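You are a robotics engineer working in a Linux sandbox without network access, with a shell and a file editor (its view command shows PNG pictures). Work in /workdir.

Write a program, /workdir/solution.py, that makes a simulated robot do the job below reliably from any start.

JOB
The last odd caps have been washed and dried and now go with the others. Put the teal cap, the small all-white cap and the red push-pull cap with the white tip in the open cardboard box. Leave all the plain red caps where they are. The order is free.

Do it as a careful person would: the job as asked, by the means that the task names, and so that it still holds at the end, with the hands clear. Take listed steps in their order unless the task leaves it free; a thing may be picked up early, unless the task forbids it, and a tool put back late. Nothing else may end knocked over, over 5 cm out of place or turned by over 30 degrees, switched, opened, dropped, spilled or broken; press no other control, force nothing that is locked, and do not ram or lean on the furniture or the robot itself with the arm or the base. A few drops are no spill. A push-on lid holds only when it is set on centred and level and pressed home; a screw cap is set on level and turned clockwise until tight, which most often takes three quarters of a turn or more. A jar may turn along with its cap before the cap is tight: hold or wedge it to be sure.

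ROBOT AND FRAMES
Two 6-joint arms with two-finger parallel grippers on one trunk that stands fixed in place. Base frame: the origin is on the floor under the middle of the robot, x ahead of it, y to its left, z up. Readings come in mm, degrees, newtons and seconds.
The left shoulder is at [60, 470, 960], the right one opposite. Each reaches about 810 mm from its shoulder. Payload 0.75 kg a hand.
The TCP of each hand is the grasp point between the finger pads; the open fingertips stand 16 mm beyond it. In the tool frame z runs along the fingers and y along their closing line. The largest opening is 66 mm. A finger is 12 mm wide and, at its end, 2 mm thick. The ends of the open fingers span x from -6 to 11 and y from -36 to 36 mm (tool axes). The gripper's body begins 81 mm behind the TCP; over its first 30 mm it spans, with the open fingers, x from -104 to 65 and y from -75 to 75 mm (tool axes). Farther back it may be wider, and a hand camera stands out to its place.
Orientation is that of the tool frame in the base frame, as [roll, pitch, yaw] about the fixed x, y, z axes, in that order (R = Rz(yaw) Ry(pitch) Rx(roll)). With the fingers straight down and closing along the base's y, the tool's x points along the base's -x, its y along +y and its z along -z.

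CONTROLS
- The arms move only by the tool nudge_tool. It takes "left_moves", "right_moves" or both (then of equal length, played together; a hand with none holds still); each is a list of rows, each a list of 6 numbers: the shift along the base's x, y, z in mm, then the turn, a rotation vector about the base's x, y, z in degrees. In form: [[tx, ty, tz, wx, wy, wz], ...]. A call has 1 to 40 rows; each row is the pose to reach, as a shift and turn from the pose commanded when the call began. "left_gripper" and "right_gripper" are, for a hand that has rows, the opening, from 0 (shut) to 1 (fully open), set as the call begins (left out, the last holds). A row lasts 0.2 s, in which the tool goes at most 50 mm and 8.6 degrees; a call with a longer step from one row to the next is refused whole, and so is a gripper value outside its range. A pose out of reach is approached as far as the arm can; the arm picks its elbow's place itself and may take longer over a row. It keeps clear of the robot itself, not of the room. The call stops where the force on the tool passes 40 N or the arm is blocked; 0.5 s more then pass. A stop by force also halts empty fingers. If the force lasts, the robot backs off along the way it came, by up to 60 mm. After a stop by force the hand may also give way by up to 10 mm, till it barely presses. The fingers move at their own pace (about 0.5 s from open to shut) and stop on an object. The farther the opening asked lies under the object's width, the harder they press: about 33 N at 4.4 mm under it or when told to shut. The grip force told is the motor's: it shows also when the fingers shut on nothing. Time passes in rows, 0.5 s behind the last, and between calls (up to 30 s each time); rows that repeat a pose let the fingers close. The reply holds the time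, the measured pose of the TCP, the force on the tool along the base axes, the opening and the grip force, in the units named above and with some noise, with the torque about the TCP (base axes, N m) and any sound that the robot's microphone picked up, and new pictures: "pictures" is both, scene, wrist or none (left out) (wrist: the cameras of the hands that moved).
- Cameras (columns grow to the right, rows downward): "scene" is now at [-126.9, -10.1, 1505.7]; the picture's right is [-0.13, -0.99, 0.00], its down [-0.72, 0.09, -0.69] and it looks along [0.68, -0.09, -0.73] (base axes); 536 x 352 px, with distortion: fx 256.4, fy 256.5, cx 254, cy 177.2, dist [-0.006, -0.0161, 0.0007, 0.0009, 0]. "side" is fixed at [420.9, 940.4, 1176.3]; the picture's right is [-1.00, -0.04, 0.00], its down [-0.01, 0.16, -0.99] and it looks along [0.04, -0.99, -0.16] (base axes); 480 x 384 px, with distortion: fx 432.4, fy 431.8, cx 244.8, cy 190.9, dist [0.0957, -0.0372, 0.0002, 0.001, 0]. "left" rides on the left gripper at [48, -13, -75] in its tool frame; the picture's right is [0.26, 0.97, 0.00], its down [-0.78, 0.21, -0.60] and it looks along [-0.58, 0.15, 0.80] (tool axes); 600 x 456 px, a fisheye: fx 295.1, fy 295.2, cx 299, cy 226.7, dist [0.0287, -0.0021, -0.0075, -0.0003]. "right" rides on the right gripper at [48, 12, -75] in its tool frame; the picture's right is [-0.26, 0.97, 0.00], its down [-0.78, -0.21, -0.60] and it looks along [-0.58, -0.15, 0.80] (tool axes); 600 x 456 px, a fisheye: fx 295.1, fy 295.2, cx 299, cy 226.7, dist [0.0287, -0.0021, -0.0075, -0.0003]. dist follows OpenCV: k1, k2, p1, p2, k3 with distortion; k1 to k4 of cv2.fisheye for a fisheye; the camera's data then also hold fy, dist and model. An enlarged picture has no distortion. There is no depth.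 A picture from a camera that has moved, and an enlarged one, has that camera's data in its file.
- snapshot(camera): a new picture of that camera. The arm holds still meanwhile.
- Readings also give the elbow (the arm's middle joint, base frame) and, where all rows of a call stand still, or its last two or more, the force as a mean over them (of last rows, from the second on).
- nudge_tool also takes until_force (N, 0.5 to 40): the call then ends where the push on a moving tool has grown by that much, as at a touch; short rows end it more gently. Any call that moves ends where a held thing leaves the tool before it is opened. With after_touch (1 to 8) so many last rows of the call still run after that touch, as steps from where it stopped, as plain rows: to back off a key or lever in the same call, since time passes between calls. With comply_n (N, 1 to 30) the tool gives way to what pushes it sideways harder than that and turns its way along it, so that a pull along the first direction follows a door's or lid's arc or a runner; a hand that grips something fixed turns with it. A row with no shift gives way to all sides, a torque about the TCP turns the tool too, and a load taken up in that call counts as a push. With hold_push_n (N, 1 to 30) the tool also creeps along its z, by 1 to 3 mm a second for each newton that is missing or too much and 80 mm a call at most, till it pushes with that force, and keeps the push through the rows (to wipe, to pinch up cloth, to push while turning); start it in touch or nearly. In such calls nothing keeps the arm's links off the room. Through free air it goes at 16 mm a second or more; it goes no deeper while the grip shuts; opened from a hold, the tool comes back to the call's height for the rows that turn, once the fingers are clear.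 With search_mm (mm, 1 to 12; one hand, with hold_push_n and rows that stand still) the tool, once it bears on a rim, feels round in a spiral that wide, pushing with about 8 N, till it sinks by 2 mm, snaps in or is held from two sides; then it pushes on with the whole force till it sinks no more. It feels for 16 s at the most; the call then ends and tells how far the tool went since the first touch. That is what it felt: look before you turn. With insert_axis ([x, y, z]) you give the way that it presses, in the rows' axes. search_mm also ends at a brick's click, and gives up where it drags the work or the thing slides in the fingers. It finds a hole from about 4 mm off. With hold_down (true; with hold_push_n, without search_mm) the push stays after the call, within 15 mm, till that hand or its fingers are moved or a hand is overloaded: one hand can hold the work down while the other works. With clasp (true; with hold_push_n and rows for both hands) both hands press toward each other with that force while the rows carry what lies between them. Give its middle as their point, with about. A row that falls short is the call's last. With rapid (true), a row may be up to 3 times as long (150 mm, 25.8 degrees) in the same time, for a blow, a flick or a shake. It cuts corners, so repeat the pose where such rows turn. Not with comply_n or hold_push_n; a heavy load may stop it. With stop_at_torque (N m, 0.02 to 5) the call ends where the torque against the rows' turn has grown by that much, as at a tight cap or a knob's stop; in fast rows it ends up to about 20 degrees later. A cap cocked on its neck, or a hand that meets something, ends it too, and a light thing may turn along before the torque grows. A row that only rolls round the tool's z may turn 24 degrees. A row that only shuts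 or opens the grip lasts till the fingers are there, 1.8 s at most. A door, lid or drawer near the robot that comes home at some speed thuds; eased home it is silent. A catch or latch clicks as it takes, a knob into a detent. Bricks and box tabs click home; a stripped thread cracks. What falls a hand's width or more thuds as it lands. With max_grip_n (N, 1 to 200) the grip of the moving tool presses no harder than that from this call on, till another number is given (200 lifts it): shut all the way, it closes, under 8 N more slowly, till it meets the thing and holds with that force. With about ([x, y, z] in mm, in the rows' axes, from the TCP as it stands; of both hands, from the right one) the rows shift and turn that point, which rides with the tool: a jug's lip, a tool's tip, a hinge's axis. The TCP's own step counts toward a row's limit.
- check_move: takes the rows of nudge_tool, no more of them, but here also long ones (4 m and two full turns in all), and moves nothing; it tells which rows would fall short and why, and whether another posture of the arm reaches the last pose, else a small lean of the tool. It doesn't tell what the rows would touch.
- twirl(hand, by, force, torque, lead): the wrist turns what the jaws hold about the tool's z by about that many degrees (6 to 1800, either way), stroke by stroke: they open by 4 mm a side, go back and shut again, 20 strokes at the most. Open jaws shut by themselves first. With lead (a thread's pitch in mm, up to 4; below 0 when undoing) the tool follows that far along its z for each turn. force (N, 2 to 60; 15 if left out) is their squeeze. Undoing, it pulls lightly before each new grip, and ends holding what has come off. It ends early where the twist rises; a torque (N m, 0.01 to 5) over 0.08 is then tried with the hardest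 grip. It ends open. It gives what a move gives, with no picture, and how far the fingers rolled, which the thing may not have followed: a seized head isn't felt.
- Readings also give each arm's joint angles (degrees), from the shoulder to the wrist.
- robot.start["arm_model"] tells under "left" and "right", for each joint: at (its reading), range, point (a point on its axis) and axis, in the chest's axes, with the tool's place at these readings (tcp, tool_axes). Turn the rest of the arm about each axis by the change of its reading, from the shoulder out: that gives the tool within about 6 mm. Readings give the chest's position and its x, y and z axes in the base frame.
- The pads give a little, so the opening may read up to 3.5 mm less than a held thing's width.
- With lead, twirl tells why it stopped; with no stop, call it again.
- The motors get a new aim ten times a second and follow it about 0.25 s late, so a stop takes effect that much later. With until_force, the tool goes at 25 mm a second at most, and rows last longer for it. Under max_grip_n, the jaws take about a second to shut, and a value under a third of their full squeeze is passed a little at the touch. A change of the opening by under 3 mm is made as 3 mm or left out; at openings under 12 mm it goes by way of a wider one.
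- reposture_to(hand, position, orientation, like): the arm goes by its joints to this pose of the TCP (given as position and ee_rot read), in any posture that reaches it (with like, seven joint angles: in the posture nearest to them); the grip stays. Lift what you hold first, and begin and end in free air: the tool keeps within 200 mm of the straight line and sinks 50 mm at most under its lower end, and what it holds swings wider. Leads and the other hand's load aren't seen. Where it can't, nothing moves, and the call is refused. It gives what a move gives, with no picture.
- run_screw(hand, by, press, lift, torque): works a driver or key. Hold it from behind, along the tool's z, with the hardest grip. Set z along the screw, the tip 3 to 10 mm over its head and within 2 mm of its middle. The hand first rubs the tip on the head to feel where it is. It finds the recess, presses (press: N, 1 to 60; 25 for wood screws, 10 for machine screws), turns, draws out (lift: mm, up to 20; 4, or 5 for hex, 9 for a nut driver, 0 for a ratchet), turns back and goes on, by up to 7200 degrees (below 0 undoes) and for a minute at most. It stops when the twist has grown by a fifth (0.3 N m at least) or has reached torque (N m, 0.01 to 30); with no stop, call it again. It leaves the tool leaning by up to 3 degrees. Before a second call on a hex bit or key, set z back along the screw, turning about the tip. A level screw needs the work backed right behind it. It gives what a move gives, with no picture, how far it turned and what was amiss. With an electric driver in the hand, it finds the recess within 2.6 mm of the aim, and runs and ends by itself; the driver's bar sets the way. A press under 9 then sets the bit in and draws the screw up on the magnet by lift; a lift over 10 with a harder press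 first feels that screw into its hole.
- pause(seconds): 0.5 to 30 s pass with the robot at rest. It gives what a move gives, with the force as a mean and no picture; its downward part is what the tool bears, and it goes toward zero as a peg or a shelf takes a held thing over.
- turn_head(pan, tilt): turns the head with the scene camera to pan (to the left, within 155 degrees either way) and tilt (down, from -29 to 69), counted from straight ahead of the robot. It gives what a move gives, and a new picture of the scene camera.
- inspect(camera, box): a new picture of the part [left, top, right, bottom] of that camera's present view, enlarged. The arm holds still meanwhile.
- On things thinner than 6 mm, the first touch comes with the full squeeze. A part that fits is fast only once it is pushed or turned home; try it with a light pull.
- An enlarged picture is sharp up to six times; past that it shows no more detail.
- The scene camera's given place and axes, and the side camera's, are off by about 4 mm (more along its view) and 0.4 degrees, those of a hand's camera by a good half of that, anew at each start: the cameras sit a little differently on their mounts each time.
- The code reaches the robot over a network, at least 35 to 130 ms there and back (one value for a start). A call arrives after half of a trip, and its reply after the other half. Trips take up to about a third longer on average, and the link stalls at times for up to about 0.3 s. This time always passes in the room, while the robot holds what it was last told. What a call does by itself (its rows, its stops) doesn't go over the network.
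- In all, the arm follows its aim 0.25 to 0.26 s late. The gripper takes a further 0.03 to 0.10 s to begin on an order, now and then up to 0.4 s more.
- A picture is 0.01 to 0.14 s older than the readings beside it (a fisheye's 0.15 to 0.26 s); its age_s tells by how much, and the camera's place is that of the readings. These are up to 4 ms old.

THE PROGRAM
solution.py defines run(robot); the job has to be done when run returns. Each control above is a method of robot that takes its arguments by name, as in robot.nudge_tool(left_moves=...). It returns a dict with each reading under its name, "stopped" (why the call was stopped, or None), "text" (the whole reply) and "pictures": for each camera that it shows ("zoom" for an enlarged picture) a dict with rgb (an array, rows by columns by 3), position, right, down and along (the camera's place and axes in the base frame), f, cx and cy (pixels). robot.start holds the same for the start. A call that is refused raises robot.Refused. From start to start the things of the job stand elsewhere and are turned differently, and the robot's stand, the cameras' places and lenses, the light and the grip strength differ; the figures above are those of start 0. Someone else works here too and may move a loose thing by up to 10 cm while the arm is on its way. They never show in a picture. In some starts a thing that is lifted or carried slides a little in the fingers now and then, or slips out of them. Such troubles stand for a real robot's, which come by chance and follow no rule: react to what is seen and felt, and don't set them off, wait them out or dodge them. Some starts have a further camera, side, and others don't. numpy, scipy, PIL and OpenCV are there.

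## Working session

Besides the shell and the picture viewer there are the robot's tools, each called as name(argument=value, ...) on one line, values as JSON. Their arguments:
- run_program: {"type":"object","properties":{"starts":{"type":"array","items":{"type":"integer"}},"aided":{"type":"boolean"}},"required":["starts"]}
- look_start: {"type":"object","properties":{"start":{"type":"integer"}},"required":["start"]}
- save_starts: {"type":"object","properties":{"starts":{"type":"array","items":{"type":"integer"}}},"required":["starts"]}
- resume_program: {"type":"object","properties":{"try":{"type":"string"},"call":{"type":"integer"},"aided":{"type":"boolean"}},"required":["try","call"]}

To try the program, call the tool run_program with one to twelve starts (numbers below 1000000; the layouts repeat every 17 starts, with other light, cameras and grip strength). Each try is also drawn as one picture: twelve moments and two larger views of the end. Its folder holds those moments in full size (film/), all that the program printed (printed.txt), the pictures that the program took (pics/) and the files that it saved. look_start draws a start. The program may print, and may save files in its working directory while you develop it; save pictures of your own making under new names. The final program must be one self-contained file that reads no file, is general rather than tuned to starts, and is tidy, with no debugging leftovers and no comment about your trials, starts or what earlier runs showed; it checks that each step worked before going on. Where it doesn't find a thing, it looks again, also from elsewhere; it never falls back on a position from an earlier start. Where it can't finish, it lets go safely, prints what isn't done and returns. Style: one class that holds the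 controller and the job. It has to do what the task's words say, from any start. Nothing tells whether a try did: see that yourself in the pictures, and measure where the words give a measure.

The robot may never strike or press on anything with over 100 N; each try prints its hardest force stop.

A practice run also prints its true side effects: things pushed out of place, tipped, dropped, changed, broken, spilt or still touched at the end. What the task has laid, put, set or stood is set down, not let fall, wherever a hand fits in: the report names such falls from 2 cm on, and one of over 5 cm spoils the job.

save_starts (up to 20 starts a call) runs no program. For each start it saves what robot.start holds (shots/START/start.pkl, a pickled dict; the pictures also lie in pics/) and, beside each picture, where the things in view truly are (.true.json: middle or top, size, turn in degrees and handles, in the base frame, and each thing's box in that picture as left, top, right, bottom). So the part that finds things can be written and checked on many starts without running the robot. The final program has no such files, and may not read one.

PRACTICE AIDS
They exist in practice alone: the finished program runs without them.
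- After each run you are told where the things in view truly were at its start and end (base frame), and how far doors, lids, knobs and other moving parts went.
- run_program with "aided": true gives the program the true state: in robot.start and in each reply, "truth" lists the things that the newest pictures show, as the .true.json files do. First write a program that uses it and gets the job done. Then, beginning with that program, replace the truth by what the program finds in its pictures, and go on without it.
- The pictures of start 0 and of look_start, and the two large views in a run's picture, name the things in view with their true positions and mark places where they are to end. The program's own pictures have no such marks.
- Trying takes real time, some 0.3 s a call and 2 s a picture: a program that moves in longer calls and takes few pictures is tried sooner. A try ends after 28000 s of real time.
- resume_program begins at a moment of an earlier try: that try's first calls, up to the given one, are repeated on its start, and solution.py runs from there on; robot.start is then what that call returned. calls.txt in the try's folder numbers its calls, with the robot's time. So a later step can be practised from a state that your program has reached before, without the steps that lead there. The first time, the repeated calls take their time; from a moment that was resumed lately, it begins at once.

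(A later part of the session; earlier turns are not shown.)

View /workdir/dev/final_retry.png

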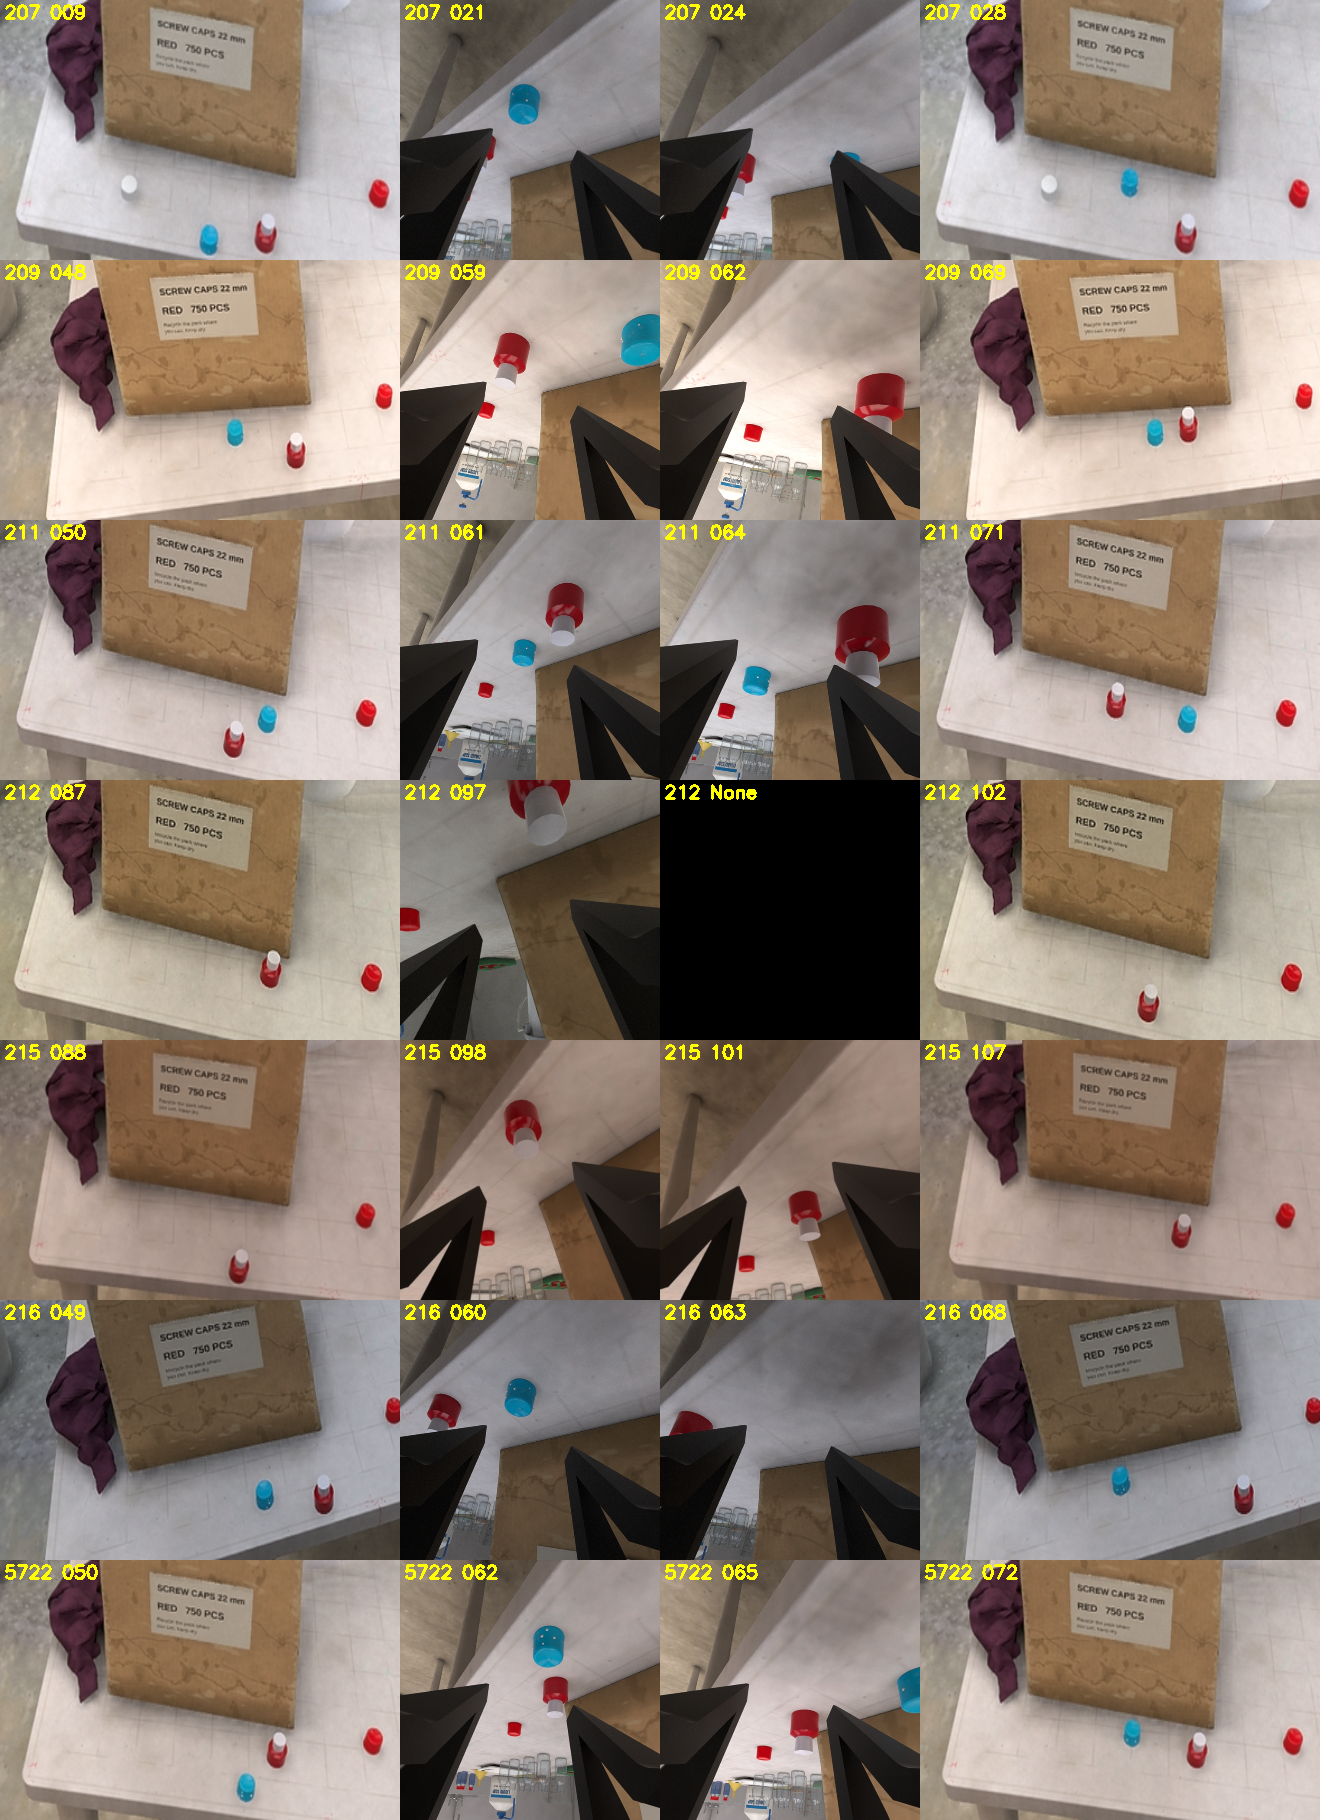

